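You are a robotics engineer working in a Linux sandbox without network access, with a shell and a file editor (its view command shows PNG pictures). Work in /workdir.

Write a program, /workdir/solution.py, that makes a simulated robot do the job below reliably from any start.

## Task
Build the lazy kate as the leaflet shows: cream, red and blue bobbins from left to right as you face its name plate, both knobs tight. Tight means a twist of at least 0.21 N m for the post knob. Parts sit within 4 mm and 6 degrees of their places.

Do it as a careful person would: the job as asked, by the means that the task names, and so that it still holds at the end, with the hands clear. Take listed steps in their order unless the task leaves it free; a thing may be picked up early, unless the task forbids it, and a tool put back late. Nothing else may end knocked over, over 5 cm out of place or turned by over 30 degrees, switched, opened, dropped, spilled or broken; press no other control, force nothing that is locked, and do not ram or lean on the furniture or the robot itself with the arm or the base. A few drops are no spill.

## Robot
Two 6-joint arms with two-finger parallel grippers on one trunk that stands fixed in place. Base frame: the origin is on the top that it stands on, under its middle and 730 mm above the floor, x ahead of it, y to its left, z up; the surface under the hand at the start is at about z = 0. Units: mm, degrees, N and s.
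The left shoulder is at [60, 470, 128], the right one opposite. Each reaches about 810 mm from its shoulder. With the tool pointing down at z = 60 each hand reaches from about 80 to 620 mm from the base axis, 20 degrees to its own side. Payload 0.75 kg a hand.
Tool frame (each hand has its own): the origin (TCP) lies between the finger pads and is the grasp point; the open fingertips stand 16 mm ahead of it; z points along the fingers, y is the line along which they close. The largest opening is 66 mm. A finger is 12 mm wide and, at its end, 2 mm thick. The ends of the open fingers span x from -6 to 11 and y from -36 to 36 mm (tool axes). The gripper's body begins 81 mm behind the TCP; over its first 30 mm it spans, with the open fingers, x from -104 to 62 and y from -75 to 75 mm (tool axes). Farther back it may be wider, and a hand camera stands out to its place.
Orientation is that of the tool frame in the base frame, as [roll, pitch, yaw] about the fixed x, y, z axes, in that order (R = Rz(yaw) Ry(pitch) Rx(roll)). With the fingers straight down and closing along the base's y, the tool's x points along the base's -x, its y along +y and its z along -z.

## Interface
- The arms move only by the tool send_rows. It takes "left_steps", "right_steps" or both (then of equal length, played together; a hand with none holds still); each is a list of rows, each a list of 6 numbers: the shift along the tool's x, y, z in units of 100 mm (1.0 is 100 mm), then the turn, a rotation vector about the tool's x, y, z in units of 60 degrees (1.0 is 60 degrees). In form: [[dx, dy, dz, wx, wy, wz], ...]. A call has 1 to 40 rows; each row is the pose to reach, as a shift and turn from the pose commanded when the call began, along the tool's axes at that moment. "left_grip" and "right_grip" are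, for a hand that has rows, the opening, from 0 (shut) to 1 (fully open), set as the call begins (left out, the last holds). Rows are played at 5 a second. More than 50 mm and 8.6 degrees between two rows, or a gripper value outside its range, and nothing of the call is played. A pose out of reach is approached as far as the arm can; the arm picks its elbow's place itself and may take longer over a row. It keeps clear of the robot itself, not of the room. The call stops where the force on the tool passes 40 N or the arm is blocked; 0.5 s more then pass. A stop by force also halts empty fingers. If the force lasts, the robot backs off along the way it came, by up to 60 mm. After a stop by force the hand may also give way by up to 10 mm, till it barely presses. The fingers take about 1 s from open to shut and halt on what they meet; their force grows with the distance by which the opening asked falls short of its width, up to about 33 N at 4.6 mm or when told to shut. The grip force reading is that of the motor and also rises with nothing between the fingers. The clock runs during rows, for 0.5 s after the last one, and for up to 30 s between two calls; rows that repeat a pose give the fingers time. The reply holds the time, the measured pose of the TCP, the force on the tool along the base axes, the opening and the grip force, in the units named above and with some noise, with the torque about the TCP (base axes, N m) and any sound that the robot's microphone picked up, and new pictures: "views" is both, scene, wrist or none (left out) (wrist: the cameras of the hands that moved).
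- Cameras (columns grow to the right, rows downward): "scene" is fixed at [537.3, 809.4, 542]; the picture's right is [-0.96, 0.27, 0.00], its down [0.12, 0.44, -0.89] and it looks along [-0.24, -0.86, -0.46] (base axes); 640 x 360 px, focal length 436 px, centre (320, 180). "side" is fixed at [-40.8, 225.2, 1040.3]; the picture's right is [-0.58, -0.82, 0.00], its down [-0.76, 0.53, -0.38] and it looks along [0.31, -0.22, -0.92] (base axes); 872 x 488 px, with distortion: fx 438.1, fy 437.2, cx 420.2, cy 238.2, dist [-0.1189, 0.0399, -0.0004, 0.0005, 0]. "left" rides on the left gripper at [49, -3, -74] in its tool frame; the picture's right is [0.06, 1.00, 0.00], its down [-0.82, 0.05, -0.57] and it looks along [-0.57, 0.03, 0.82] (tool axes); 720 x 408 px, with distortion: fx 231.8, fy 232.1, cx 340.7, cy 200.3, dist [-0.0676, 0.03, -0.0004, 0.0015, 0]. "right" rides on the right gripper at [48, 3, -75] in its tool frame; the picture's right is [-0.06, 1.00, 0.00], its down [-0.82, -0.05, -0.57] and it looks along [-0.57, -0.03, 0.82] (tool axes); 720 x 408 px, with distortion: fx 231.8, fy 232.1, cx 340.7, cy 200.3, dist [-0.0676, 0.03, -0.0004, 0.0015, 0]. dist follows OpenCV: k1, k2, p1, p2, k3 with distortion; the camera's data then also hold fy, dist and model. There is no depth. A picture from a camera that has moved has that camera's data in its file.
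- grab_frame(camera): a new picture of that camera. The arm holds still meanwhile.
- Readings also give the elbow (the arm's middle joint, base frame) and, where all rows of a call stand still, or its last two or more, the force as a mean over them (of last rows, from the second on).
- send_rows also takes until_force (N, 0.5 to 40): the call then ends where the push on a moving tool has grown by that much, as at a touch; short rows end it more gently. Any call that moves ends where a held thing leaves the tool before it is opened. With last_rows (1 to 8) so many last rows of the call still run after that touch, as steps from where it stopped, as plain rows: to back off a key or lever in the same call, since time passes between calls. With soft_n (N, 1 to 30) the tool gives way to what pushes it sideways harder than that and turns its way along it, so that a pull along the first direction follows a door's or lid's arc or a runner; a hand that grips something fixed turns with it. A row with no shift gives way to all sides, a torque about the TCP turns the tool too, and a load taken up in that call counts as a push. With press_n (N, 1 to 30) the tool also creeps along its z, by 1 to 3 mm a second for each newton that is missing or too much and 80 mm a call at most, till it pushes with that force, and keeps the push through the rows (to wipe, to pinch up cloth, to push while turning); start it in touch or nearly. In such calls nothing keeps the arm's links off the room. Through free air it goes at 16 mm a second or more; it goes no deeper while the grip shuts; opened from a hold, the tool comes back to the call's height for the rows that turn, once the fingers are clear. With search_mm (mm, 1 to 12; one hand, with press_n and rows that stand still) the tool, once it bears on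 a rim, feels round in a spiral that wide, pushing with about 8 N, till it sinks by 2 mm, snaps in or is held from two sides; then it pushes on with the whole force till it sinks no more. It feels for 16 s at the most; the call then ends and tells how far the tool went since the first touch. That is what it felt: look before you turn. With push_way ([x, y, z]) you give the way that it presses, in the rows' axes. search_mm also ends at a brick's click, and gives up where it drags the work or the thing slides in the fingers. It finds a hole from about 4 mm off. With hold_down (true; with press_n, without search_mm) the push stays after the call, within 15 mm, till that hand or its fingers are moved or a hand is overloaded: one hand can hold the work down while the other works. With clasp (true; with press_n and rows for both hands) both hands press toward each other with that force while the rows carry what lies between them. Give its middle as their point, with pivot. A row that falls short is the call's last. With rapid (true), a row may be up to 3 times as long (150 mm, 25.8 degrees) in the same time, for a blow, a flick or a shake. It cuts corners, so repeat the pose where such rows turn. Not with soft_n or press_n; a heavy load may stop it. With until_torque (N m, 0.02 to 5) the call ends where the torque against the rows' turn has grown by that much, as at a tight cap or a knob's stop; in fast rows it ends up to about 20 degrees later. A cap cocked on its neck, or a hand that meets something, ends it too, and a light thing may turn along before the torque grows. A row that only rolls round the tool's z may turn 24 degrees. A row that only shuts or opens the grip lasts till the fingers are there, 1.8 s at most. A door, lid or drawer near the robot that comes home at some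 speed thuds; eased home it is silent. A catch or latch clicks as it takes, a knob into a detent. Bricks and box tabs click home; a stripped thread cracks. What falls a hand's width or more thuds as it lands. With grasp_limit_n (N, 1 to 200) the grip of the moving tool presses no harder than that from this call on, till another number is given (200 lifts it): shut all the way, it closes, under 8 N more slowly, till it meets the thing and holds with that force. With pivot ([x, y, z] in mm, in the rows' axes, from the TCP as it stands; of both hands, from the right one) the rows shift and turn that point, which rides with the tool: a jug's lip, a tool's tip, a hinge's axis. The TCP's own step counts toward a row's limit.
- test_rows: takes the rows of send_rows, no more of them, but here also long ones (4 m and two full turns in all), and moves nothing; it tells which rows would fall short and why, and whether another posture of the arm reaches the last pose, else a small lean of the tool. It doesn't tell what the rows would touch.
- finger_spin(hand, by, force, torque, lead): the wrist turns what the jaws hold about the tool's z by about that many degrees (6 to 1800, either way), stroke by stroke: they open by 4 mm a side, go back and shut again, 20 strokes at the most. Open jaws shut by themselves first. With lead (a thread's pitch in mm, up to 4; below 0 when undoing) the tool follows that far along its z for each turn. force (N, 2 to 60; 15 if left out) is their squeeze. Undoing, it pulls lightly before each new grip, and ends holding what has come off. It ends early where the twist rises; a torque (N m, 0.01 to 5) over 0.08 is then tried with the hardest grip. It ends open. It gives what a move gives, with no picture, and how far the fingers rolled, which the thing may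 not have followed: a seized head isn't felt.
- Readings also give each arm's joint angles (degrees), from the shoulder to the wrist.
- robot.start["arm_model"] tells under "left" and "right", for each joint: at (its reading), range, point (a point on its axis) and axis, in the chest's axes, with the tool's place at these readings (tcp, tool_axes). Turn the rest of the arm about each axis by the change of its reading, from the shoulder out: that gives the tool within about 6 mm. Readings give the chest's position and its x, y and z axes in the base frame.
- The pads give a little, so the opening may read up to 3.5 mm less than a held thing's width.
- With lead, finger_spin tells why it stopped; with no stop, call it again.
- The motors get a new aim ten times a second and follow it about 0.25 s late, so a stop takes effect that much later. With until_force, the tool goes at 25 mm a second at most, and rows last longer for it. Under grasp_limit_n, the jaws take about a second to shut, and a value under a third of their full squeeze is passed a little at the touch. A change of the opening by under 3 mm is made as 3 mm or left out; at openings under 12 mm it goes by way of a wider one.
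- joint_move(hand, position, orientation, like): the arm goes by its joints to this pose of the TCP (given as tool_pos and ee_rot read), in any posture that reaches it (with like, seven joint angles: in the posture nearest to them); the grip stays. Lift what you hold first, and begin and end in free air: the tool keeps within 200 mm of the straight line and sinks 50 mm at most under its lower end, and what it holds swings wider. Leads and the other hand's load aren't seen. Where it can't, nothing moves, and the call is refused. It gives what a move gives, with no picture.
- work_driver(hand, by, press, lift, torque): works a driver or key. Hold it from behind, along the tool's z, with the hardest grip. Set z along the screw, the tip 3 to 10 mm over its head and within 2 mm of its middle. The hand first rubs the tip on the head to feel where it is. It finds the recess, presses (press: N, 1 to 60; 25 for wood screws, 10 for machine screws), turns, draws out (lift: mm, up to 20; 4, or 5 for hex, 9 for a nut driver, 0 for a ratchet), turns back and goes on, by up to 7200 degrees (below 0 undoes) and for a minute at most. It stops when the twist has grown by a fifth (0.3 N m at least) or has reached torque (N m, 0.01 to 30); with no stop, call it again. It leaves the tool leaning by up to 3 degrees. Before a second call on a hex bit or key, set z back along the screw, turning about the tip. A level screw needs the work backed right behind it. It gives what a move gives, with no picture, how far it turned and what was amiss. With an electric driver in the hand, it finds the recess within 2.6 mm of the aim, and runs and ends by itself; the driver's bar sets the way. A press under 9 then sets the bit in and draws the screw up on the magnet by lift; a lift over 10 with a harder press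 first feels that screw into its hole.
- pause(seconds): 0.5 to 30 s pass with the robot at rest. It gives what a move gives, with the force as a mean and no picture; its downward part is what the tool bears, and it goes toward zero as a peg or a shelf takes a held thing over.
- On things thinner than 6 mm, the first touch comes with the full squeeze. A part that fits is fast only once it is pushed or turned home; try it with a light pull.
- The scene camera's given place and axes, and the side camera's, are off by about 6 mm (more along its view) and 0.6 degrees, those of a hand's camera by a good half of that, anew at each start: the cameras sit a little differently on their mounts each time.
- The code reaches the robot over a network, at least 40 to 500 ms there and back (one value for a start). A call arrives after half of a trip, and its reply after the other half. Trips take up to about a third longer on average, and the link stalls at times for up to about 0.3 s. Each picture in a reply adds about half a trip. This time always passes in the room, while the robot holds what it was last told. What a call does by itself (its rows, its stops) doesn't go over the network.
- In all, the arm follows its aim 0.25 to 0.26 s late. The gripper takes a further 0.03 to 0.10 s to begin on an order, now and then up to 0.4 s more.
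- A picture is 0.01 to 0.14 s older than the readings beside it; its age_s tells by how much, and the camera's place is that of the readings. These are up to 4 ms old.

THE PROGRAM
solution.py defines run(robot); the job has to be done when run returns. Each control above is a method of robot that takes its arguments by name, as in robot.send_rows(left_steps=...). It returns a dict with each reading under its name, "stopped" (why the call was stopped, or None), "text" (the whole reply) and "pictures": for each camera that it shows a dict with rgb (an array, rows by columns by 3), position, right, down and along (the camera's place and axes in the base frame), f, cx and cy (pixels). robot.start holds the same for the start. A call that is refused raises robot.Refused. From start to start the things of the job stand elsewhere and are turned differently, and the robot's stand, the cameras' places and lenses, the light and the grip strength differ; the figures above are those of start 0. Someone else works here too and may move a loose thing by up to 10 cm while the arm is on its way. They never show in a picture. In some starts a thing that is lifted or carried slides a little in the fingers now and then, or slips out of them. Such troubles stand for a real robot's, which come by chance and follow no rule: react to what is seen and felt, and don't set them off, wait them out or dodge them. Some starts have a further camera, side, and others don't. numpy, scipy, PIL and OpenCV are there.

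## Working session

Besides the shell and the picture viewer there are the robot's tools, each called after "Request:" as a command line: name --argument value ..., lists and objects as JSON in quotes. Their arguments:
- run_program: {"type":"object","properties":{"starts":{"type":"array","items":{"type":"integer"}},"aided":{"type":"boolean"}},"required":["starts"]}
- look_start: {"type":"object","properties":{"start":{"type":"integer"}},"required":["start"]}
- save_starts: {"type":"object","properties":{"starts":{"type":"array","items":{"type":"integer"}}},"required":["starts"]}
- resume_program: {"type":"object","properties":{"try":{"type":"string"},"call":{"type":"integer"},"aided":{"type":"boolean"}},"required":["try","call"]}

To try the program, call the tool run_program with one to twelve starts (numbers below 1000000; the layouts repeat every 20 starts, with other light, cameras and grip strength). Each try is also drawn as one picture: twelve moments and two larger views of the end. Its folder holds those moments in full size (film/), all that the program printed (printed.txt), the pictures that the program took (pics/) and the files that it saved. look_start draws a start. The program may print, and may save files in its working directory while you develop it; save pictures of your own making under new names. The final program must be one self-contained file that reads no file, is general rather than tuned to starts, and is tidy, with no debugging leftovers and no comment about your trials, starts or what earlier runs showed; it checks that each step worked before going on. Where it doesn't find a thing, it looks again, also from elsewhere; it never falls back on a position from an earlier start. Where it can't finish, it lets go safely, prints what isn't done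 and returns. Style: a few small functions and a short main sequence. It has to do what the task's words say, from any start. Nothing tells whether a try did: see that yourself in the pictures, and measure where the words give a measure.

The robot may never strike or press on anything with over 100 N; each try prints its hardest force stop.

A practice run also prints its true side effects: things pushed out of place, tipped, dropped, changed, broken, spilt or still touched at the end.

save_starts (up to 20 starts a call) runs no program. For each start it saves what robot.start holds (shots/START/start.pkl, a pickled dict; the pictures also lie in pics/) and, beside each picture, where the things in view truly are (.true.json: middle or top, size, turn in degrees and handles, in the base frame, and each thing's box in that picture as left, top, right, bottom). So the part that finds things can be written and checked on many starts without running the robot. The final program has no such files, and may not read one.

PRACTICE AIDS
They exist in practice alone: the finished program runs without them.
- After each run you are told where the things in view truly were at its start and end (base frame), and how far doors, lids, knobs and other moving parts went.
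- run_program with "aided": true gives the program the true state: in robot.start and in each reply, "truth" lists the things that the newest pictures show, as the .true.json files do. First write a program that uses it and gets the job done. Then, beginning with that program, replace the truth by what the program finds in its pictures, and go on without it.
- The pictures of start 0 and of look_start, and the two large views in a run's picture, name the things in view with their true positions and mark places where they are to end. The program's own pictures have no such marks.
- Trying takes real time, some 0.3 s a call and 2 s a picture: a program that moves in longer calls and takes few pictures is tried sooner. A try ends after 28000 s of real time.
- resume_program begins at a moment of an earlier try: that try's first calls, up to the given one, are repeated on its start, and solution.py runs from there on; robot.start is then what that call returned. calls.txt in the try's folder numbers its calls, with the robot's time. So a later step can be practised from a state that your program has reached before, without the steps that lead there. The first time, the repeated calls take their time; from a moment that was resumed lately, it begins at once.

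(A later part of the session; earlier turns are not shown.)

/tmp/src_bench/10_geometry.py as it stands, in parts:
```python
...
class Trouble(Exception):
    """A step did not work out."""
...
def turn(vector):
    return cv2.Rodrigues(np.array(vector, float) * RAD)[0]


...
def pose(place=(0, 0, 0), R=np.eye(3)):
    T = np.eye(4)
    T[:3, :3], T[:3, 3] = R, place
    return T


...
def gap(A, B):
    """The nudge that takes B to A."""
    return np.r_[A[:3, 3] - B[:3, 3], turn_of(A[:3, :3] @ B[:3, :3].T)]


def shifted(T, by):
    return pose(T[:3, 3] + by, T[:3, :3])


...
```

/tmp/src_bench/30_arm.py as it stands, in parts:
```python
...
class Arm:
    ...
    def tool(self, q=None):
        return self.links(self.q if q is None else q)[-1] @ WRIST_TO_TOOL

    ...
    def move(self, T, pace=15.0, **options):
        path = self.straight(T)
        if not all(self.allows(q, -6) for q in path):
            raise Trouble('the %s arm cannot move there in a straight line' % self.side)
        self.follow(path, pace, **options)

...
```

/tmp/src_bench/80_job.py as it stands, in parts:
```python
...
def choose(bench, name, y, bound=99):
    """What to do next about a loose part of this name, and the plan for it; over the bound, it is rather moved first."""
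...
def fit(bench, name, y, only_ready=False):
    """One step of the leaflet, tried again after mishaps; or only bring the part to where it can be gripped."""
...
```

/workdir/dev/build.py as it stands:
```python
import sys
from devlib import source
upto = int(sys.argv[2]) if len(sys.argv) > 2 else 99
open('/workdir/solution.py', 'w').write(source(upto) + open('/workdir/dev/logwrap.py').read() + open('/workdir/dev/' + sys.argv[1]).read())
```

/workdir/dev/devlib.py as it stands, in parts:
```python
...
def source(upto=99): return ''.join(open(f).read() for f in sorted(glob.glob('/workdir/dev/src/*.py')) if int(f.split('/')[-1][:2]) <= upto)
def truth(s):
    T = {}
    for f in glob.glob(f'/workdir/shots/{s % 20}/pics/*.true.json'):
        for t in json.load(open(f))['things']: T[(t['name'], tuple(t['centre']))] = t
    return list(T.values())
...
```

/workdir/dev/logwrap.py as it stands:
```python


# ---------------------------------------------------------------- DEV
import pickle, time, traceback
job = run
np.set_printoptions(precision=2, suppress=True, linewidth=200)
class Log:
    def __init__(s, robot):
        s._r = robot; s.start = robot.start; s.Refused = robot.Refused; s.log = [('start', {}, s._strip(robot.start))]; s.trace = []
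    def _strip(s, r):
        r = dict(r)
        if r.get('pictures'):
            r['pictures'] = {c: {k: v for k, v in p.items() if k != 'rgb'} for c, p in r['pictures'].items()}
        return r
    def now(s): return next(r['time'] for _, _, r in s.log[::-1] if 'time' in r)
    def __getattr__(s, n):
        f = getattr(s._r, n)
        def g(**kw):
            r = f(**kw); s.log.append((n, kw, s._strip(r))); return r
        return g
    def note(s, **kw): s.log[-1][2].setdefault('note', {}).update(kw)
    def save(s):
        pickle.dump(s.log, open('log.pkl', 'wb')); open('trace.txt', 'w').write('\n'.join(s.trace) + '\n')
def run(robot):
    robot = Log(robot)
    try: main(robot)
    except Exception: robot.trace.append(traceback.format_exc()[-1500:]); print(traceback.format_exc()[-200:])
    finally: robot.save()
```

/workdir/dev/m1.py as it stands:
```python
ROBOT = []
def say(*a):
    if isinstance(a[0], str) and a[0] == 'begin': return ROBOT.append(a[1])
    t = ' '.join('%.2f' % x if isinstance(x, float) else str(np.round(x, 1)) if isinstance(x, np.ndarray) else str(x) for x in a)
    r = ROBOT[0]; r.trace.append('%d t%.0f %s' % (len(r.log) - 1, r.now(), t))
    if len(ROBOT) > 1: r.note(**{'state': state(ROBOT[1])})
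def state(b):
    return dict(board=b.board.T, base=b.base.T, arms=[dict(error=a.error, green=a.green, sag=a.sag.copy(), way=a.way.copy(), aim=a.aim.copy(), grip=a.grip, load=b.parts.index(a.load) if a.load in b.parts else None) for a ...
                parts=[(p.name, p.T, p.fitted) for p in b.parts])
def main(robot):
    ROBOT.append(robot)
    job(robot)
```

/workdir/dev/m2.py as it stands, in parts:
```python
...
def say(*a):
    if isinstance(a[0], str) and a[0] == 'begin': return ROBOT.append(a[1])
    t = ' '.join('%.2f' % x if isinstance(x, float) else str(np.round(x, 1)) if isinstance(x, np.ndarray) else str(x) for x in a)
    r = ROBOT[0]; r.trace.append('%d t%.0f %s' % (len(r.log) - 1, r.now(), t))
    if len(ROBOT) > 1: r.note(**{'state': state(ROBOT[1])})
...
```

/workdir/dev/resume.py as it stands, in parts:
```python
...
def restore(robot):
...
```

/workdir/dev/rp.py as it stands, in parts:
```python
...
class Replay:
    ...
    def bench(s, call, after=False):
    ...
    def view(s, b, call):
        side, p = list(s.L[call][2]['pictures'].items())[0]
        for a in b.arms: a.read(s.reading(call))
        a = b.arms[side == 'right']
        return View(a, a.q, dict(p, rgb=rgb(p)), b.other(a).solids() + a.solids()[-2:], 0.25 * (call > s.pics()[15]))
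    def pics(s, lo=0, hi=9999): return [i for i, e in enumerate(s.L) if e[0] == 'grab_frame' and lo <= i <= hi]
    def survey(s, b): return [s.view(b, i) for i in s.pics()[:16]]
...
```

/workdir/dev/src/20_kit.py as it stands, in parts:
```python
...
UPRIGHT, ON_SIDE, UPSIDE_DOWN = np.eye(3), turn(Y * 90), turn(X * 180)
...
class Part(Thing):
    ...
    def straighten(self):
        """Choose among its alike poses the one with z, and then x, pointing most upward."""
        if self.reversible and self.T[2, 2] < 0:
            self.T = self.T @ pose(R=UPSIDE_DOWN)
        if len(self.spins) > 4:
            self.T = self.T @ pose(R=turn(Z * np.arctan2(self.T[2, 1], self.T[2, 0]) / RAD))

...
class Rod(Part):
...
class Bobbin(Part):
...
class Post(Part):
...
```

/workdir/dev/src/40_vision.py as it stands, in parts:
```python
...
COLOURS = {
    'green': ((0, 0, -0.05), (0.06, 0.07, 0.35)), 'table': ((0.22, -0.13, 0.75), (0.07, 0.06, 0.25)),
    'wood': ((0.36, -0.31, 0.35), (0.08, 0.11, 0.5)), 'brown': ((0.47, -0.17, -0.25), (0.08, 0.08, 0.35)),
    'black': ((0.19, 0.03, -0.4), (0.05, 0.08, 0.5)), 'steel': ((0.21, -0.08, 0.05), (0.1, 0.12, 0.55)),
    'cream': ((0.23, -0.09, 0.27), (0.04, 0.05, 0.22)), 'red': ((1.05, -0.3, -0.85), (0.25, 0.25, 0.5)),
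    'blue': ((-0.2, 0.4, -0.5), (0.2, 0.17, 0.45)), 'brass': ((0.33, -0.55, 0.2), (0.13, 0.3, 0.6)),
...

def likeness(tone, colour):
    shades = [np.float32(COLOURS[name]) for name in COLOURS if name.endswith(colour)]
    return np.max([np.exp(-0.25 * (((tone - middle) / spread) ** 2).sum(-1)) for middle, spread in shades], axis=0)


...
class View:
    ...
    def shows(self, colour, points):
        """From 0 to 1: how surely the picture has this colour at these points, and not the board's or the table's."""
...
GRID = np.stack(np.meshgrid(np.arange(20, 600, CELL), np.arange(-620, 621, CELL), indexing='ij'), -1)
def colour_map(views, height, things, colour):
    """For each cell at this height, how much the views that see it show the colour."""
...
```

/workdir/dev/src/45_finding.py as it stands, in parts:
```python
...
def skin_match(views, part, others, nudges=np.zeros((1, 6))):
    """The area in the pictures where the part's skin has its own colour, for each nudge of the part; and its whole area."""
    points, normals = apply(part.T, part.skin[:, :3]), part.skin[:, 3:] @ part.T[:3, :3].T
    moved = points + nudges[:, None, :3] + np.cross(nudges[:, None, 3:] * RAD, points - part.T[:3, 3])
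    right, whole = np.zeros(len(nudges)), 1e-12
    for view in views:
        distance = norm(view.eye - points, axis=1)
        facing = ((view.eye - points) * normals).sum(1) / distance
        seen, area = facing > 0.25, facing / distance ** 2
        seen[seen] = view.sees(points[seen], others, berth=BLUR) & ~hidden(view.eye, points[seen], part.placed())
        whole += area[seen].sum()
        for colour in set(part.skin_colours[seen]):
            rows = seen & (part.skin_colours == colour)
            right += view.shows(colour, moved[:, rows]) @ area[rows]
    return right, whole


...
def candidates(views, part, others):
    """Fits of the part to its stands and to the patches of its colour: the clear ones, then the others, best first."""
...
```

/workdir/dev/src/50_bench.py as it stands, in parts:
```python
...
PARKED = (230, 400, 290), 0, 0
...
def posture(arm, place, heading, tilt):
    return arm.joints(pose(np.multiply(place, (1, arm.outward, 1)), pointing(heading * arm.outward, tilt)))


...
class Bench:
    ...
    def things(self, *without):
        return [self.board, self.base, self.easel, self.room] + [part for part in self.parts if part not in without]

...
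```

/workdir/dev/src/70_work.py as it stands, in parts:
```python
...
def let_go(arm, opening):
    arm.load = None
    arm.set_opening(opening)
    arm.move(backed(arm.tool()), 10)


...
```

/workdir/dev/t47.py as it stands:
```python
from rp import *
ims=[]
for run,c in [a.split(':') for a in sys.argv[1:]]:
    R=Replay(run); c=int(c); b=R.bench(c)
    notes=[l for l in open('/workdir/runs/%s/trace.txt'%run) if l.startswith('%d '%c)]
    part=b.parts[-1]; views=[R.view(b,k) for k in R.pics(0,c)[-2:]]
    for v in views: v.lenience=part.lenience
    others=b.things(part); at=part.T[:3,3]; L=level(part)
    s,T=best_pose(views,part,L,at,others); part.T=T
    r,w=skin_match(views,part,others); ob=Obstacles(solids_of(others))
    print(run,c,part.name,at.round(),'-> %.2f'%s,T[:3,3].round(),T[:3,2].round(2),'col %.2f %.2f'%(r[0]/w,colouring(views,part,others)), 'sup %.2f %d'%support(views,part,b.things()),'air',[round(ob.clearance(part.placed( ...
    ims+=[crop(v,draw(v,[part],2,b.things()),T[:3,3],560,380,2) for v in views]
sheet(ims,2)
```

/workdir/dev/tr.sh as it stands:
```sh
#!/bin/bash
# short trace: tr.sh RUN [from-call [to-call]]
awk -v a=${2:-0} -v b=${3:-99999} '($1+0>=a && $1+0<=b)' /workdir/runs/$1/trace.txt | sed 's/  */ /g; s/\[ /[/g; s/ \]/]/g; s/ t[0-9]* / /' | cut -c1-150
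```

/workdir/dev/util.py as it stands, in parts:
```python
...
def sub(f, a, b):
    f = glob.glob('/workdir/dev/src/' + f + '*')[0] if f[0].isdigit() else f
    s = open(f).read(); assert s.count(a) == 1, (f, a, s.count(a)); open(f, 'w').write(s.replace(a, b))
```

```bash
cd /workdir/dev; export OMP_NUM_THREADS=1; cp -r src src_bak_023; cat > ed15.py <<'E'
from util import sub
sub('40', "    'gleam': ((0.16, 0.06, 0.3), (0.05, 0.06, 0.45))}", "    'gleam': ((0.16, 0.06, 0.3), (0.05, 0.06, 0.45)), 'lit cream': ((0.18, -0.01, 0.88), (0.035, 0.03, 0.18))}")
sub('45', "            score = colour_map(views, floor + height + min(height, 5), others, part.colour)\n",
 "            score = colour_map(views, floor + height + min(height, 5), others, part.colour) * (np.abs(GRID[..., 1]) < 555)\n")
sub('20', """        self.colour = self.skin_colours[:] = 'gleam'
""", """        self.colour = self.skin_colours[:] = 'gleam'

    def as_gripped(self):
        \"\"\"The fingers roll a lying rod to their middle, so one of them may go down close beside it.\"\"\"
        across = np.cross(self.T[:3, 2], Z)
        shifts = (0, 4, -4) if norm(across) > 0.7 else (0,)
        return [(cost + abs(by) / 2, shifted(T, across * by)) for cost, T in super().as_gripped() for by in shifts]
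""")
sub('70', """    left = gap(tool, arm.tool())[:3]
""", """    if part.name == 'rod' and abs(source[2, 2]) < 0.7:      # too thin to judge its height: the tips ride on the floor
        arm.move(shifted(tool, Z * -7), 5, touching=True)
    left = gap(tool, arm.tool())[:3]
""")
sub('70', """            return let_go(arm, 45)
    raise Trouble('a knob""", """            arm.move(shifted(arm.tool(), Z * -8), 4, touching=True)     # the turning may have drawn the post up
            say('pushed', arm.tool()[:3, 3] - knob.T[:3, 3])
            return let_go(arm, 45)
    raise Trouble('a knob""")
E
python3 ed15.py; python3 t47.py 023_start135:318; cat bench.py | head -40; cat t50.py
```

```text
023_start135 318 cream bobbin [265. 213.  35.] -> 0.62 [265. 213.  36.] [0.86 0.51 0.02] col 0.80 1.00 sup 0.61 312 air [np.float64(-1.3), np.float64(-1.3)] 2
"""bench.py [cal] RUNPREFIX.. : offline take_stock on the recorded surveys"""
from rp import *
import os, time
args=[a for a in sys.argv[1:] if a!='cal']
runs=[os.path.basename(r) for a in args for r in sorted(glob.glob('/workdir/runs/'+a+'*'))]
NAMES={'rod':'steel rod','whorl':'brake whorl','post':'post','rail':'top rail','knob':'post knob'}
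for run in runs:
    R=Replay(run); b=R.bench(R.pics()[15]+1, True); b.parts=[]; t0=time.time()
    if 'cal' in sys.argv:
        old=b.base.T
        for a in b.arms: a.error=np.zeros(17)
        views=R.survey(b); s=calibrate(views,b.arms,b.board,b.base); print(run, round(s,2), gap(b.base.T,old).round(1), flush=True); continue
    views=R.survey(b); tt=truth(int(run.split('start')[1]))
    shift=b.base.T[:3,3]*(1,1,0)-np.array(next(t for t in tt if t['name']=='lazy kate base')['centre'])*(1,1,0)
    out=[]
    for part in [Post(), Post(), Rod(), Rod(), Rod(), *[Bobbin(c) for c in ('red','cream','blue')], Rail(), Whorl(), Whorl(), Whorl(), Knob(), Knob()]:
        share,part.T=next(candidates(views, part, b.things())); col=skin_match(nearest_views(views,part.T[:3,3],b.things()),part,b.things())
        name=NAMES.get(part.name, part.name.replace('bobbin','yarn bobbin'))
        err=min([norm(part.T[:3,3]-shift-t['centre']) for t in tt if t['name']==name], default=-1)
        b.parts.append(part)
        if part.name not in('post','rod') or err>6: out.append('%s%.2f/%.2f%s%s'%(part.name[:2],share,col[0][0]/col[1],'' if abs(part.T[2,2]-1)<0.02 else '(%.2f)'%part.T[2,2], ' ERR%.0f'%err if err>5 else ''))
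    print(run[:3]+run[9:], '%.0fs'%(time.time()-t0), ' '.join(out), flush=True)
from rp import *
import time
rng=np.random.default_rng(int(sys.argv[2])); name=sys.argv[1]
runs=['020_start100','020_start103','020_start108','020_start114','020_start106','020_start104','016_start51','016_start55','016_start59','016_start77']
res=[]
for k in range(int(sys.argv[3])):
    run=runs[k%len(runs)]; R=Replay(run)
    calls=[int(l.split()[0]) for l in open('/workdir/runs/%s/trace.txt'%run) if ' PLAN ' in l and name in l and 'pick_up' in l]
    b=R.bench(calls[-1 if name=='rail' else rng.integers(len(calls))])
    for a in b.arms: a.q=posture(a,*PARKED); a.opening=66; a.load=None
    loose=[p for p in b.parts if name in p.name and not p.fitted]; part=loose[0]
    step=[s for s in STEPS if s[0]==part.name][sum(p.name==part.name and p.fitted for p in b.parts)]
    for p in loose[1:]: p.fitted=p.name==part.name
    while True:
        u=rng.random(); at=part.T[:3,3]*u+b.seat(part,step[1])[:3,3]*(1-u)+rng.normal(0,50,3)
        way=ON_SIDE if name in('rod','post','bobbin') else UPSIDE_DOWN if name=='knob' else UPRIGHT
        T=laid(part,turn(Z*rng.uniform(0,360))@way,at,b.board,b.base)
        if Obstacles(solids_of(b.things(part))).clearance(part.placed(shifted(T,Z*1)))>0.3: break
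    part.T=T; part.straighten(); part.seen_twice=True; t0=time.time(); out=[]
    try:
        for _ in range(4):
            action,plan=choose(b,*step); out.append('%s%.0f'%(action.__name__[:4],plan.cost))
            if action is not restage: break
            part.T=plan.leave.T; part.straighten()
    except Lost: out.append('LOST')
    res.append(out[-1][:4]=='pick')
    if not res[-1] or len(out)>1 or plan.cost>8: print(run[9:],(T[:3,3]-b.base.T[:3,3]).round(),'h%.0f'%heading_of(T[:3,2]),out,'%.0fs'%(time.time()-t0),flush=True)
print(name,sum(res),'of',len(res))
```

```bash
cd /workdir/dev; export OMP_NUM_THREADS=1; (python3 bench.py 020_start10 020_start112 > /tmp/b1.txt 2>&1 &) ; cat > t52.py <<'E'
from rp import *
import time
R=Replay('023_start120')
for dx,dy,h in [(72,-48,90),(67,-48,90),(64,-48,90),(62,-110,90),(60,50,90),(-72,0,90),(-64,0,90),(-61,30,90),(0,165,0),(0,-163,0)]:
    b=R.bench(158)
    for a in b.arms: a.q=posture(a,*PARKED); a.opening=66; a.load=None
    part=min((p for p in b.parts if p.name=='rod'),key=lambda p:p.T[2,3])
    part.T=pose(b.base.T[:3,3]+(dx,dy,13),turn(Z*h)@ON_SIDE); part.straighten(); part.seen_twice=True; t0=time.time(); out=[]
    try:
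        for _ in range(3):
            action,plan=choose(b,'rod',-72); tool=plan.take.T@plan.grasp
            out.append('%s%.0f %s z%s sh%s op%d'%(action.__name__[:4],plan.cost,plan.arm.side,tool[:3,2].round(2),(plan.take.T-part.T)[:3,3].round(1),plan.take.opening))
            if action is not restage: break
            part.T=plan.leave.T; part.straighten()
    except Lost: out.append('LOST')
    print(dx,dy,h,out,'%.0fs'%(time.time()-t0),flush=True)
E
python3 t52.py; sleep 100; cat /tmp/b1.txt
```

```text
72 -48 90 ['pick12 left z[-0.23 -0.42 -0.88] sh[4. 0. 0.] op16'] 1s
67 -48 90 ['rest8 right z[-0.5   0.   -0.87] sh[4. 0. 0.] op16', 'pick5 right z[ 0.42  0.   -0.91] sh[0. 0. 0.] op26'] 52s
64 -48 90 ['rest9 right z[-0.5   0.   -0.87] sh[4. 0. 0.] op16', 'pick5 right z[ 0.42  0.   -0.91] sh[0. 0. 0.] op26'] 57s
62 -110 90 ['rest4 right z[-0.26  0.   -0.97] sh[0. 0. 0.] op26', 'pick5 right z[ 0.42  0.   -0.91] sh[0. 0. 0.] op26'] 44s
60 50 90 ['LOST'] 100s
-72 0 90 ['rest2 left z[ 0.5   0.   -0.87] sh[0. 0. 0.] op16', 'pick5 left z[-0.    0.42 -0.91] sh[0. 0. 0.] op26'] 25s
-64 0 90 ['rest6 left z[ 0.5   0.   -0.87] sh[-4.  0.  0.] op16', 'pick5 left z[-0.    0.42 -0.91] sh[0. 0. 0.] op26'] 47s
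-61 30 90 ['LOST'] 109s
0 165 0 ['rest8 left z[ 0.34  0.24 -0.91] sh[0. 0. 0.] op16', 'pick7 left z[-0.23 -0.42 -0.88] sh[0. 0. 0.] op16'] 51s
0 -163 0 ['rest7 right z[ 0.34 -0.24 -0.91] sh[0. 0. 0.] op16', 'pick7 right z[-0.24  0.42 -0.88] sh[0. 0. 0.] op16'] 48s
Still running in the background as job /tmp/bash_jobs.1000/46fac0a86572 (pid 10083).
```

```bash
cd /workdir/dev; cat /tmp/b1.txt; ps aux | grep python | head; grep -n "lit cream" src/40*; grep -n "pushed" src/70*
```

```text
020100 37s re0.77/0.89 cr0.72/0.63 bl0.57/0.84 ra0.91/0.87 wh0.83/0.89 wh0.83/0.90 wh0.88/0.84(0.93) kn0.61/0.74 kn0.56/0.84(-1.00)
020102 17s re0.77/0.93 cr0.77/0.63 bl0.65/0.88 ra0.83/0.86 wh0.84/0.90 wh0.76/0.91 wh0.91/0.90 kn0.79/0.75 kn0.77/0.67
020103 31s re0.69/0.92 cr0.71/0.64 bl0.59/0.84 ra0.93/0.87 wh0.94/0.91 wh0.84/0.89 wh0.83/0.91(0.91) kn0.82/0.79 kn0.63/0.69
020104 34s re0.74/0.88 cr0.74/0.67 bl0.54/0.85 ra0.84/0.82 wh0.85/0.89 wh0.97/0.89 wh0.66/0.87(0.89) ERR6 kn0.67/0.74 kn0.52/0.72(0.02)
020105 34s re0.72/0.88 cr0.70/0.70 bl0.65/0.86 ra0.82/0.87 wh0.75/0.91 wh0.88/0.91 wh0.90/0.89 kn0.65/0.73 kn0.64/0.68
020106 43s re0.61/0.89 cr0.77/0.69 bl0.67/0.82 ra0.85/0.92(0.77) wh0.78/0.89 wh0.85/0.89 wh0.76/0.86(0.88) kn0.62/0.75 kn0.52/0.68
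020108 29s re0.81/0.92 cr0.76/0.65 bl0.63/0.87 ra0.89/0.89(0.98) wh0.87/0.91 wh0.93/0.88 wh0.87/0.89 kn0.63/0.70 kn0.66/0.70
020112 32s re0.69/0.92 cr0.11/0.32(0.07) ERR19 bl0.66/0.81 ra0.89/0.84 wh0.83/0.89 wh0.84/0.88 wh0.83/0.84(0.89) kn0.69/0.77 kn0.42/0.63(0.84)
agent    10213  0.0  0.0   4320  2696 ?        S    17:55   0:00 grep python
11:    'gleam': ((0.16, 0.06, 0.3), (0.05, 0.06, 0.45)), 'lit cream': ((0.18, -0.01, 0.88), (0.035, 0.03, 0.18))}
263:            say('pushed', arm.tool()[:3, 3] - knob.T[:3, 3])
```

```bash
cd /workdir/dev; export OMP_NUM_THREADS=1; cat > t53.py <<'E'
from rp import *
import time
run='020_start112'
for lit in (1,0):
    if not lit: COLOURS.pop('lit cream')
    R=Replay(run); b=R.bench(R.pics()[15]+1, True); b.parts=[]
    views=R.survey(b)
    for part in [Post(), Post(), Rod(), Rod(), Rod(), Bobbin('red')]:
        share,part.T=next(candidates(views, part, b.things())); b.parts.append(part)
    part=Bobbin('cream'); t0=time.time()
    for s,T in itertools.islice(candidates(views,part,b.things()),4): print(lit, round(s,2), T[:3,3].round(), T[2,2].round(2))
    print(time.time()-t0)
print([t['centre'] for t in truth(112) if 'cream' in t['name']], b.base.T[:3,3], [t['centre'] for t in truth(112) if 'base' in t['name']])
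E
timeout 300 python3 t53.py; ./tr.sh 020_start112 0 90 | head -30
```

```text
1 0.11 [241. 275.  36.] 0.07
1 0.09 [156. 167.  27.] 0.01
1 0.02 [ 54. 215.  46.] 1.0
1 0.01 [ 51. 220.  46.] 1.0
9.32936978340149
0 0.62 [241. 270.  56.] 1.0
0 0.62 [241. 270.  55.] 1.0
0 0.11 [241. 275.  37.] 0.07
0 0.1 [ 532. -211.   27.] -0.02
8.361639022827148
[[231.0, 269.0, 55.0]] [316.16 -79.    -0.  ] [[305.0, -80.0, 26.0]]
36 found post 0.67 [235.3 150.4 90.2] 1.00
36 found post 0.79 [236.5 -309.5 90.4] 1.00
36 found rod 0.75 [406.6 -303.2 85.8] 1.00
36 found rod 0.74 [407.1 -363.6 85.9] 1.00
36 found rod 0.82 [407.5 -424.4 86.] 1.00
36 found red bobbin 0.70 [429.7 199.8 55.] 1.00
36 found blue bobbin 0.65 [357.6 307.5 56.] 1.00
44 closer cream bobbin 0.81 [240.6 270.1 55.2] 1.00
44 found cream bobbin 0.62 [240.6 270.1 55.2] 1.00
44 found rail 0.89 [478.9 -220.5 16.] 1.00
44 found whorl 0.84 [355.8 -324. 13.5] 1.00
44 found whorl 0.84 [407.6 -258.4 13.8] 1.00
44 found whorl 0.85 [283.8 -523.6 12.2] 0.88
44 found knob 0.71 [261. -352.2 17.4] 1.00
50 closer knob 0.19 [392.2 578.5 10.6] 0.83
55 closer knob 0.22 [409.9 575.8 14.9] -0.03
61 closer knob 0.30 [185.7 333. 20.6] 0.82
```

```bash
cd /workdir/dev; export OMP_NUM_THREADS=1; cat > ed16.py <<'E'
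from util import sub
sub('40', "'lit cream': ((0.18, -0.01, 0.88), (0.035, 0.03, 0.18))}", "'white': ((0.19, -0.02, 0.82), (0.04, 0.035, 0.22))}")
sub('40', '''def likeness(tone, colour):''', '''def as_lit(colour, R):
    """The colour of a part that is turned by R: lying, steel and cream yarn catch the light from above."""
    return {'steel': 'gleam', 'cream': 'white'}.get(colour, colour) if abs(R[2, 2]) < 0.7 else colour


def likeness(tone, colour):''')
sub('45', "others, part.colour) * (np.abs", "others, as_lit(part.colour, R)) * (np.abs")
sub('45', "view.shows(colour, moved[:, rows])", "view.shows(as_lit(colour, part.T), moved[:, rows])")
sub('20', "        self.colour = self.skin_colours[:] = 'gleam'\n", "")
E
python3 ed16.py; timeout 100 python3 t47.py 023_start135:318 023_start120:184; cat > t53.py <<'E'
from rp import *
import time
R=Replay('020_start112'); b=R.bench(R.pics()[15]+1, True); b.parts=[]
views=R.survey(b)
for part in [Post(), Post(), Rod(), Rod(), Rod(), Bobbin('red')]:
    share,part.T=next(candidates(views, part, b.things())); b.parts.append(part)
part=Bobbin('cream')
for s,T in itertools.islice(candidates(views,part,b.things()),3): print(round(s,2), T[:3,3].round(), T[2,2].round(2))
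R=Replay('023_start135'); b=R.bench(318); part=b.parts.pop(); views=[R.view(b,c) for c in R.pics(296,311)]
for s,T in itertools.islice(candidates(views,part,b.things()),3): print(round(s,2), T[:3,3].round(), T[2,2].round(2))
E
timeout 200 python3 t53.py
```

```text
023_start135 318 cream bobbin [265. 213.  35.] -> 0.54 [265. 214.  38.] [0.87 0.5  0.01] col 0.73 1.00 sup 0.53 307 air [np.float64(0.5), np.float64(1.2)] 2
023_start120 184 rod [378. -26.  13.] -> 0.53 [378. -27.  13.] [ 0.01  1.   -0.01] col 0.75 1.00 sup 0.50 285 air [np.float64(-0.5), np.float64(-0.5)] 2
0.62 [241. 270.  56.] 1.0
0.62 [241. 270.  55.] 1.0
0.08 [561. 577.  28.] 0.01
0.8 [266. 215.  36.] 0.0
0.78 [266. 215.  36.] 0.0
0.11 [64. 85. 46.] 1.0
```

```bash
cd /workdir/dev; export OMP_NUM_THREADS=1; cat > x3.py <<'E'
def main(robot):
    b = restore(robot)
    for p in b.parts:
        if p.name == 'rod' and not p.fitted: p.views = []; p.seen_twice = True
    fit(b, 'rod', -72)
E
python3 resume.py 023_start120 209 x3.py; sed -n 205,212p ../runs/023_start120/calls.txt | cut -c1-150
```

```text
resume at 209
205 509.1 s grab_frame
206 511.0 s send_rows
207 513.7 s send_rows
208 513.8 s grab_frame
209 519.8 s send_rows
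```

Request:
resume_program --try "023_start120" --call 209

```text
start 120: the program ran to its end; ended at 702 s after 81 calls; force stops 0; side effects: none; picture: runs/024_start120/film.png
truly, at the start (base frame, mm): steel rod middle [395.0, -205.0, 86.0], turned -90.0 degrees; brake whorl middle [162.0, 99.0, 11.0], turned -91.0 degrees; cream yarn bobbin middle [290.0, 315.0, 55.0], turned -90.0 degrees; steel rod middle [395.0, -265.0, 86.0], turned -90.0 degrees; brake whorl middle [248.0, -277.0, 14.0], turned 130.0 degrees; red yarn bobbin middle [349.0, 236.0, 55.0], turned -9.0 degrees; steel rod middle [395.0, -325.0, 86.0], turned -90.0 degrees; brake whorl middle [328.0, -267.0, 14.0], turned 55.0 degrees; blue yarn bobbin middle [449.0, 351.0, 55.0], turned 61.0 degrees; post middle [225.0, 250.0, 91.0], turned -90.0 degrees; post middle [225.0, -210.0, 91.0], turned -90.0 degrees; top rail middle [455.0, -220.0, 16.0], turned -94.0 degrees; post knob middle [222.0, 297.0, 18.0], turned -78.0 degrees; post knob middle [310.0, -174.0, 18.0], turned -113.0 degrees; lazy kate base middle [305.0, 20.0, 26.0], turned -90.0 degrees; lazy kate kit board middle [335.0, 20.0, 19.0], turned -90.0 degrees
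truly, at the end (base frame, mm): steel rod middle [304.0, 18.0, 93.0], turned -72.0 degrees; brake whorl middle [161.0, 99.0, 11.0], turned -91.0 degrees; cream yarn bobbin middle [290.0, 315.0, 55.0], turned -90.0 degrees; steel rod middle [303.0, -53.0, 93.0], turned -105.0 degrees; brake whorl middle [248.0, -277.0, 14.0], turned 130.0 degrees; red yarn bobbin middle [349.0, 236.0, 55.0], turned -9.0 degrees; steel rod middle [304.0, 90.0, 93.0], turned -50.0 degrees; brake whorl middle [328.0, -267.0, 14.0], turned 55.0 degrees; blue yarn bobbin middle [449.0, 351.0, 55.0], turned 61.0 degrees; post middle [225.0, 250.0, 91.0], turned -90.0 degrees; post middle [225.0, -210.0, 91.0], turned -90.0 degrees; top rail middle [455.0, -220.0, 16.0], turned -94.0 degrees; post knob middle [222.0, 297.0, 18.0], turned -78.0 degrees; post knob middle [310.0, -174.0, 18.0], turned -113.0 degrees
```

```bash
cd /workdir/dev; ./tr.sh 024_start120; python3 build.py m1.py
```

```text
0 restored
1 PLAN rod restage right 8.36 [376.9 -27.1 12.6] [470.8 -38.8 13.]
3 confirm rod 0.75 80 [-2.9 0.1 0.4 -1.2 0.5 0.]
10 grip [-1.1 -0.7 -4.8] [-0.2 -0.6 0.3] 6.70
15 measure 0.88 1 [0.5 -0.6 1.9 0.1 -1.4 -1.5] base [-0. 0.1 0.1] 0.89
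21 PLAN rod pick_up right 5.10 [470.8 -38.8 13.] [309.9 -51.1 93.]
23 confirm rod 0.70 117 [-1.3 0.7 0.3 -0. 0.7 0.9]
28 grip [1.3 -0.5 1.] [0.3 -1.3 1.] 6.70
35 watch [427.1 72.9 89.2] -104.14
36 measure 0.83 1 [-0.2 1.3 -3.2 1.2 -0.4 -0.] base [-0.3 0. -0.2] 0.92
40 measure 0.84 1 [-0.4 -0.3 -2. -0.1 0.2 -0.] base [0. -0.1 -0.1] 0.93
46 measure 0.82 1 [0. -0.2 -2.1 0.1 -0.2 -0.] base [0.2 -0.1 -0.] 0.92
51 measure 0.82 1 [0.2 0.2 -1.8 -0. -0. 0.] base [0.1 -0.1 -0.] 0.92
55 measure 0.81 1 [-0.3 -0.1 -1.7 0. 0. -0.] base [-0. -0.1 -0.] 0.92
60 watch [230.7 204.4 199.1] -44.26
61 measure 0.73 1 [1.7 -0.3 -0.4 0.3 -0.7 -0.1] base [-0.4 -0.2 0.1] 0.77
66 measure 0.76 1 [-0.3 -0.2 0.4 -0.3 0.6 -0.1] base [-0.1 -0.1 0.1] 0.81
72 measure 0.76 1 [-0.3 -0.1 0. -0.2 -0.1 -0.1] base [0.1 -0.1 0.] 0.80
73 sink 110.00 [0.2 -0.6 2.2 0.4 -0.5 0.]
74 sink 101.00 [0.4 0.2 3. 0.2 -0.4 0.]
75 sink 93.00 [0.1 0. 3.5 0.3 -0.4 0.]
79 seated 0.76 [-1.3 -1.9 -1.3 1. -1.4 0.] []
```

Request:
run_program --starts '[141,143,144,146,147,149,152,153,154,156,157,158]'

```text
start 141: the simulator could not run this start; take another

start 143: the program ran to its end; ended at 1459 s after 694 calls; force stops 0; side effects: none; picture: runs/025_start143/film.png
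truly, at the start (base frame, mm): steel rod middle [395.0, -205.0, 86.0], turned -90.0 degrees; brake whorl middle [468.0, -359.0, 14.0], turned -42.0 degrees; cream yarn bobbin middle [290.0, 315.0, 55.0], turned -90.0 degrees; steel rod middle [395.0, -265.0, 86.0], turned -90.0 degrees; brake whorl middle [196.0, -60.0, 14.0], turned 63.0 degrees; red yarn bobbin middle [457.0, 241.0, 55.0], turned -86.0 degrees; steel rod middle [395.0, -325.0, 86.0], turned -90.0 degrees; brake whorl middle [276.0, -426.0, 12.0], turned 16.0 degrees; blue yarn bobbin middle [464.0, 391.0, 55.0], turned -171.0 degrees; post middle [225.0, 250.0, 91.0], turned -90.0 degrees; post middle [225.0, -210.0, 91.0], turned -90.0 degrees; top rail middle [463.0, 29.0, 19.0], turned -112.0 degrees; post knob middle [245.0, 391.0, 18.0], turned -98.0 degrees; post knob middle [179.0, -235.0, 18.0], turned 39.0 degrees; lazy kate base middle [305.0, 20.0, 26.0], turned -90.0 degrees; lazy kate kit board middle [335.0, 20.0, 19.0], turned -90.0 degrees
truly, at the end (base frame, mm): steel rod middle [305.0, -52.0, 93.0], turned -73.0 degrees; brake whorl middle [305.0, 20.0, 47.0], turned -107.0 degrees; cream yarn bobbin middle [306.0, 91.0, 98.0], turned -114.0 degrees; steel rod middle [305.0, 20.0, 93.0], turned -59.0 degrees; brake whorl middle [305.0, 92.0, 47.0], turned 84.0 degrees; red yarn bobbin middle [305.0, 19.0, 98.0], turned -146.0 degrees; steel rod middle [305.0, 92.0, 93.0], turned -38.0 degrees; brake whorl middle [305.0, -52.0, 47.0], turned 32.0 degrees; blue yarn bobbin middle [306.0, -52.0, 98.0], turned 148.0 degrees; post middle [305.0, 152.0, 100.0], turned -92.0 degrees; post middle [305.0, -112.0, 100.0], turned -92.0 degrees; top rail middle [305.0, 20.0, 159.0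], turned -90.0 degrees; post knob middle [305.0, 152.0, 175.0], turned -148.0 degrees; post knob middle [305.0, -111.0, 175.0], turned 25.0 degrees
The lazy kate is built, and both knobs are tight.

start 144: the simulator could not run this start; take another

start 146: the program ran to its end; ended at 1815 s after 790 calls; force stops 0; side effects: none; picture: runs/025_start146/film.png
truly, at the start (base frame, mm): steel rod middle [395.0, -155.0, 86.0], turned -90.0 degrees; brake whorl middle [319.0, -359.0, 14.0], turned 139.0 degrees; cream yarn bobbin middle [328.0, 384.0, 55.0], turned -174.0 degrees; steel rod middle [395.0, -215.0, 86.0], turned -90.0 degrees; brake whorl middle [166.0, 10.0, 12.0], turned 83.0 degrees; red yarn bobbin middle [445.0, 319.0, 55.0], turned 80.0 degrees; steel rod middle [395.0, -275.0, 86.0], turned -90.0 degrees; brake whorl middle [454.0, -275.0, 14.0], turned -42.0 degrees; blue yarn bobbin middle [364.0, 486.0, 55.0], turned 0.0 degrees; post middle [225.0, 300.0, 91.0], turned -90.0 degrees; post middle [225.0, -160.0, 91.0], turned -90.0 degrees; top rail middle [506.0, -72.0, 14.0], turned -90.0 degrees; post knob middle [196.0, 358.0, 18.0], turned -143.0 degrees; post knob middle [346.0, -228.0, 18.0], turned -88.0 degrees; lazy kate base middle [305.0, 70.0, 26.0], turned -90.0 degrees; lazy kate kit board middle [335.0, 70.0, 19.0], turned -90.0 degrees
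truly, at the end (base frame, mm): steel rod middle [305.0, -2.0, 93.0], turned -75.0 degrees; brake whorl middle [305.0, -1.0, 47.0], turned -151.0 degrees; cream yarn bobbin middle [306.0, 142.0, 98.0], turned 153.0 degrees; steel rod middle [305.0, 70.0, 93.0], turned -68.0 degrees; brake whorl middle [305.0, 141.0, 47.0], turned 145.0 degrees; red yarn bobbin middle [305.0, 69.0, 98.0], turned 34.0 degrees; steel rod middle [305.0, 142.0, 93.0], turned -33.0 degrees; brake whorl middle [305.0, 70.0, 47.0], turned -158.0 degrees; blue yarn bobbin middle [306.0, -2.0, 98.0], turned -78.0 degrees; post middle [305.0, 202.0, 100.0], turned -92.0 degrees; post middle [305.0, -62.0, 100.0], turned -92.0 degrees; top rail middle [305.0, 71.0, 159.0], turned -90.0 degrees; post knob middle [305.0, 202.0, 175.0], turned -179.0 degrees; post knob middle [305.0, -62.0, 175.0], turned -70.0 degrees; lazy kate base middle [305.0, 70.0, 26.0], turned -90.0 degrees
The lazy kate is built, and both knobs are tight.

start 147: the simulator could not run this start; take another

start 149: the program ran to its end; ended at 2031 s after 904 calls; force stops 0; side effects: none; picture: runs/025_start149/film.png
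truly, at the start (base frame, mm): steel rod middle [395.0, -205.0, 86.0], turned -90.0 degrees; brake whorl middle [450.0, -375.0, 14.0], turned 66.0 degrees; cream yarn bobbin middle [318.0, 265.0, 55.0], turned 68.0 degrees; steel rod middle [395.0, -265.0, 86.0], turned -90.0 degrees; brake whorl middle [370.0, -423.0, 13.0], turned 15.0 degrees; red yarn bobbin middle [450.0, 223.0, 55.0], turned 131.0 degrees; steel rod middle [395.0, -325.0, 86.0], turned -90.0 degrees; brake whorl middle [450.0, -313.0, 14.0], turned -95.0 degrees; blue yarn bobbin middle [383.0, 422.0, 55.0], turned 76.0 degrees; post middle [225.0, 250.0, 91.0], turned -90.0 degrees; post middle [225.0, -210.0, 91.0], turned -90.0 degrees; top rail middle [464.0, -9.0, 19.0], turned -99.0 degrees; post knob middle [261.0, 355.0, 18.0], turned -27.0 degrees; post knob middle [221.0, -62.0, 18.0], turned -3.0 degrees; lazy kate base middle [305.0, 20.0, 26.0], turned -90.0 degrees; lazy kate kit board middle [335.0, 20.0, 19.0], turned -90.0 degrees
truly, at the end (base frame, mm): steel rod middle [305.0, -52.0, 93.0], turned -74.0 degrees; brake whorl middle [305.0, 20.0, 47.0], turned 159.0 degrees; cream yarn bobbin middle [305.0, 92.0, 98.0], turned 80.0 degrees; steel rod middle [305.0, 20.0, 93.0], turned -74.0 degrees; brake whorl middle [305.0, 92.0, 47.0], turned 118.0 degrees; red yarn bobbin middle [305.0, 20.0, 98.0], turned 92.0 degrees; steel rod middle [305.0, 92.0, 93.0], turned -45.0 degrees; brake whorl middle [305.0, -52.0, 47.0], turned -146.0 degrees; blue yarn bobbin middle [305.0, -52.0, 98.0], turned 17.0 degrees; post middle [306.0, 152.0, 100.0], turned -91.0 degrees; post middle [305.0, -112.0, 100.0], turned -92.0 degrees; top rail middle [307.0, 20.0, 159.0], turned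 -90.0 degrees; post knob middle [306.0, 152.0, 175.0], turned -83.0 degrees; post knob middle [306.0, -112.0, 175.0], turned 135.0 degrees
The lazy kate is built, and both knobs are tight.

start 152: the simulator could not run this start; take another

start 153: the program ran to its end; ended at 2044 s after 757 calls; force stops 0; side effects: none; picture: runs/025_start153/film.png
truly, at the start (base frame, mm): steel rod middle [395.0, -205.0, 86.0], turned -90.0 degrees; brake whorl middle [490.0, -67.0, 14.0], turned 111.0 degrees; cream yarn bobbin middle [327.0, 305.0, 55.0], turned -157.0 degrees; steel rod middle [395.0, -265.0, 86.0], turned -90.0 degrees; brake whorl middle [182.0, -19.0, 14.0], turned 167.0 degrees; red yarn bobbin middle [414.0, 214.0, 55.0], turned 179.0 degrees; steel rod middle [395.0, -325.0, 86.0], turned -90.0 degrees; brake whorl middle [493.0, -330.0, 14.0], turned 24.0 degrees; blue yarn bobbin middle [457.0, 334.0, 55.0], turned -73.0 degrees; post middle [225.0, 250.0, 91.0], turned -90.0 degrees; post middle [225.0, -210.0, 91.0], turned -90.0 degrees; top rail middle [416.0, -13.0, 20.0], turned 98.0 degrees; post knob middle [282.0, 418.0, 18.0], turned 160.0 degrees; post knob middle [134.0, -107.0, 9.0], turned 88.0 degrees; lazy kate base middle [305.0, 20.0, 26.0], turned -90.0 degrees; lazy kate kit board middle [335.0, 20.0, 19.0], turned -90.0 degrees
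truly, at the end (base frame, mm): steel rod middle [305.0, -52.0, 93.0], turned -60.0 degrees; brake whorl middle [305.0, -52.0, 47.0], turned -153.0 degrees; cream yarn bobbin middle [306.0, 92.0, 98.0], turned -162.0 degrees; steel rod middle [305.0, 20.0, 93.0], turned -60.0 degrees; brake whorl middle [305.0, 91.0, 47.0], turned -176.0 degrees; red yarn bobbin middle [306.0, 19.0, 98.0], turned 150.0 degrees; steel rod middle [305.0, 92.0, 93.0], turned -43.0 degrees; brake whorl middle [305.0, 20.0, 47.0], turned -70.0 degrees; blue yarn bobbin middle [305.0, -52.0, 98.0], turned -104.0 degrees; post middle [305.0, 152.0, 100.0], turned -93.0 degrees; post middle [305.0, -112.0, 100.0], turned -92.0 degrees; top rail middle [305.0, 19.0, 159.0], turned 90.0 degrees; post knob middle [305.0, 152.0, 175.0], turned 86.0 degrees; post knob middle [305.0, -112.0, 175.0], turned -151.0 degrees
The lazy kate is built, and both knobs are tight.

start 154: the program ran to its end; ended at 1881 s after 810 calls; force stops 0; side effects: none; picture: runs/025_start154/film.png
truly, at the start (base frame, mm): steel rod middle [395.0, -205.0, 86.0], turned -90.0 degrees; brake whorl middle [341.0, -276.0, 14.0], turned 77.0 degrees; cream yarn bobbin middle [290.0, 315.0, 55.0], turned -90.0 degrees; steel rod middle [395.0, -265.0, 86.0], turned -90.0 degrees; brake whorl middle [491.0, -51.0, 14.0], turned -84.0 degrees; red yarn bobbin middle [405.0, 232.0, 55.0], turned -141.0 degrees; steel rod middle [395.0, -325.0, 86.0], turned -90.0 degrees; brake whorl middle [200.0, -77.0, 14.0], turned -136.0 degrees; blue yarn bobbin middle [404.0, 426.0, 55.0], turned -54.0 degrees; post middle [225.0, 250.0, 91.0], turned -90.0 degrees; post middle [225.0, -210.0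, 91.0], turned -90.0 degrees; top rail middle [419.0, 7.0, 22.0], turned -100.0 degrees; post knob middle [261.0, 384.0, 18.0], turned 43.0 degrees; post knob middle [160.0, -307.0, 11.0], turned -1.0 degrees; lazy kate base middle [305.0, 20.0, 26.0], turned -90.0 degrees; lazy kate kit board middle [335.0, 20.0, 19.0], turned -90.0 degrees
truly, at the end (base frame, mm): steel rod middle [305.0, -52.0, 93.0], turned -75.0 degrees; brake whorl middle [305.0, -51.0, 47.0], turned 88.0 degrees; cream yarn bobbin middle [304.0, 92.0, 98.0], turned -108.0 degrees; steel rod middle [304.0, 21.0, 93.0], turned -50.0 degrees; brake whorl middle [304.0, 21.0, 47.0], turned -75.0 degrees; red yarn bobbin middle [304.0, 20.0, 98.0], turned -173.0 degrees; steel rod middle [304.0, 92.0, 93.0], turned -48.0 degrees; brake whorl middle [304.0, 93.0, 47.0], turned -150.0 degrees; blue yarn bobbin middle [304.0, -52.0, 98.0], turned -109.0 degrees; post middle [305.0, 152.0, 100.0], turned -91.0 degrees; post middle [304.0, -111.0, 100.0], turned -91.0 degrees; top rail middle [305.0, 20.0, 159.0], turned -90.0 degrees; post knob middle [305.0, 152.0, 175.0], turned 0.0 degrees; post knob middle [304.0, -111.0, 175.0], turned -65.0 degrees
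The lazy kate is built, and both knobs are tight.

start 156: the program ran to its end; ended at 302 s after 96 calls; force stops 0; side effects: none; picture: runs/025_start156/film.png
truly, at the start (base frame, mm): steel rod middle [395.0, -155.0, 86.0], turned -90.0 degrees; brake whorl middle [216.0, 132.0, 14.0], turned -10.0 degrees; cream yarn bobbin middle [259.0, 392.0, 55.0], turned -118.0 degrees; steel rod middle [395.0, -215.0, 86.0], turned -90.0 degrees; brake whorl middle [488.0, -177.0, 14.0], turned 57.0 degrees; red yarn bobbin middle [395.0, 310.0, 55.0], turned -19.0 degrees; steel rod middle [395.0, -275.0, 86.0], turned -90.0 degrees; brake whorl middle [329.0, -386.0, 10.0], turned 77.0 degrees; blue yarn bobbin middle [384.0, 500.0, 55.0], turned -164.0 degrees; post middle [225.0, 300.0, 91.0], turned -90.0 degrees; post middle [225.0, -160.0, 91.0], turned -90.0 degrees; top rail middle [430.0, 70.0, 22.0], turned -90.0 degrees; post knob middle [171.0, 351.0, 18.0], turned 100.0 degrees; post knob middle [248.0, -281.0, 18.0], turned 87.0 degrees; lazy kate base middle [305.0, 70.0, 26.0], turned -90.0 degrees; lazy kate kit board middle [335.0, 70.0, 19.0], turned -90.0 degrees
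truly, at the end (base frame, mm): steel rod middle [395.0, -155.0, 86.0], turned -90.0 degrees; brake whorl middle [216.0, 132.0, 14.0], turned -10.0 degrees; cream yarn bobbin middle [259.0, 392.0, 55.0], turned -118.0 degrees; steel rod middle [395.0, -215.0, 86.0], turned -90.0 degrees; brake whorl middle [488.0, -177.0, 14.0], turned 57.0 degrees; red yarn bobbin middle [395.0, 310.0, 55.0], turned -19.0 degrees; steel rod middle [186.0, -71.0, 13.0], turned -10.0 degrees; brake whorl middle [329.0, -386.0, 10.0], turned 77.0 degrees; blue yarn bobbin middle [384.0, 500.0, 55.0], turned -164.0 degrees; post middle [225.0, 300.0, 91.0], turned -90.0 degrees; post middle [225.0, -160.0, 91.0], turned -90.0 degrees; top rail middle [430.0, 70.0, 22.0], turned -90.0 degrees; post knob middle [171.0, 351.0, 18.0], turned 100.0 degrees; post knob middle [248.0, -281.0, 18.0], turned 87.0 degrees; lazy kate base middle [305.0, 70.0, 26.0], turned -90.0 degrees
Stopped: the rod could not be fitted. Not fitted: rod, rod, rod, whorl, whorl, whorl, cream bobbin, red bobbin, blue bobbin, post, post, rail, knob, knob.

start 157: the program ran to its end; ended at 1674 s after 710 calls; force stops 1, the hardest at 40 N; side effects: none; picture: runs/025_start157/film.png
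truly, at the start (base frame, mm): steel rod middle [395.0, -205.0, 86.0], turned -90.0 degrees; brake whorl middle [450.0, -260.0, 14.0], turned -131.0 degrees; cream yarn bobbin middle [230.0, 316.0, 55.0], turned 116.0 degrees; steel rod middle [395.0, -265.0, 86.0], turned -90.0 degrees; brake whorl middle [454.0, -345.0, 14.0], turned -9.0 degrees; red yarn bobbin middle [403.0, 235.0, 55.0], turned -15.0 degrees; steel rod middle [395.0, -325.0, 86.0], turned -90.0 degrees; brake whorl middle [209.0, -119.0, 14.0], turned -3.0 degrees; blue yarn bobbin middle [421.0, 349.0, 55.0], turned 164.0 degrees; post middle [225.0, 250.0, 91.0], turned -90.0 degrees; post middle [225.0, -210.0, 91.0], turned -90.0 degrees; top rail middle [486.0, 115.0, 16.0], turned 89.0 degrees; post knob middle [152.0, 299.0, 9.0], turned 145.0 degrees; post knob middle [343.0, -284.0, 18.0], turned -115.0 degrees; lazy kate base middle [305.0, 20.0, 26.0], turned -90.0 degrees; lazy kate kit board middle [335.0, 20.0, 19.0], turned -90.0 degrees
truly, at the end (base frame, mm): steel rod middle [305.0, -51.0, 93.0], turned -72.0 degrees; brake whorl middle [305.0, -51.0, 47.0], turned 161.0 degrees; cream yarn bobbin middle [305.0, 92.0, 98.0], turned 158.0 degrees; steel rod middle [305.0, 20.0, 93.0], turned -63.0 degrees; brake whorl middle [305.0, 20.0, 47.0], turned -110.0 degrees; red yarn bobbin middle [305.0, 21.0, 98.0], turned -47.0 degrees; steel rod middle [305.0, 92.0, 93.0], turned -34.0 degrees; brake whorl middle [305.0, 92.0, 47.0], turned -113.0 degrees; blue yarn bobbin middle [305.0, -51.0, 98.0], turned 117.0 degrees; post middle [306.0, 152.0, 100.0], turned -92.0 degrees; post middle [306.0, -111.0, 100.0], turned -91.0 degrees; top rail middle [307.0, 20.0,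 159.0], turned -90.0 degrees; post knob middle [307.0, 152.0, 175.0], turned 78.0 degrees; post knob middle [306.0, -111.0, 175.0], turned -95.0 degrees
The lazy kate is built, and both knobs are tight.

start 158: the program ran to its end; ended at 1667 s after 698 calls; force stops 0; side effects: none; picture: runs/025_start158/film.png
truly, at the start (base frame, mm): steel rod middle [395.0, -205.0, 86.0], turned -90.0 degrees; brake whorl middle [466.0, -216.0, 14.0], turned -141.0 degrees; cream yarn bobbin middle [257.0, 363.0, 55.0], turned -140.0 degrees; steel rod middle [395.0, -265.0, 86.0], turned -90.0 degrees; brake whorl middle [164.0, 19.0, 12.0], turned 5.0 degrees; red yarn bobbin middle [439.0, 293.0, 55.0], turned 81.0 degrees; steel rod middle [395.0, -325.0, 86.0], turned -90.0 degrees; brake whorl middle [362.0, -426.0, 12.0], turned -3.0 degrees; blue yarn bobbin middle [401.0, 400.0, 55.0], turned -32.0 degrees; post middle [225.0, 250.0, 91.0], turned -90.0 degrees; post middle [225.0, -210.0, 91.0], turned -90.0 degrees; top rail middle [430.0, 20.0, 22.0], turned -90.0 degrees; post knob middle [155.0, 344.0, 9.0], turned -85.0 degrees; post knob middle [197.0, -85.0, 18.0], turned -32.0 degrees; lazy kate base middle [305.0, 20.0, 26.0], turned -90.0 degrees; lazy kate kit board middle [335.0, 20.0, 19.0], turned -90.0 degrees
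truly, at the end (base frame, mm): steel rod middle [305.0, -52.0, 93.0], turned -73.0 degrees; brake whorl middle [305.0, -52.0, 47.0], turned -85.0 degrees; cream yarn bobbin middle [305.0, 92.0, 98.0], turned -109.0 degrees; steel rod middle [305.0, 20.0, 93.0], turned -50.0 degrees; brake whorl middle [305.0, 92.0, 47.0], turned 54.0 degrees; red yarn bobbin middle [304.0, 20.0, 98.0], turned 27.0 degrees; steel rod middle [305.0, 92.0, 93.0], turned -48.0 degrees; brake whorl middle [304.0, 20.0, 47.0], turned 70.0 degrees; blue yarn bobbin middle [304.0, -52.0, 98.0], turned -42.0 degrees; post middle [305.0, 152.0, 100.0], turned -92.0 degrees; post middle [305.0, -111.0, 100.0], turned -92.0 degrees; top rail middle [305.0, 20.0, 159.0], turned -90.0 degrees; post knob middle [305.0, -111.0, 175.0], turned 13.0 degrees; post knob middle [305.0, 152.0, 175.0], turned 28.0 degrees
The lazy kate is built, and both knobs are tight.
```

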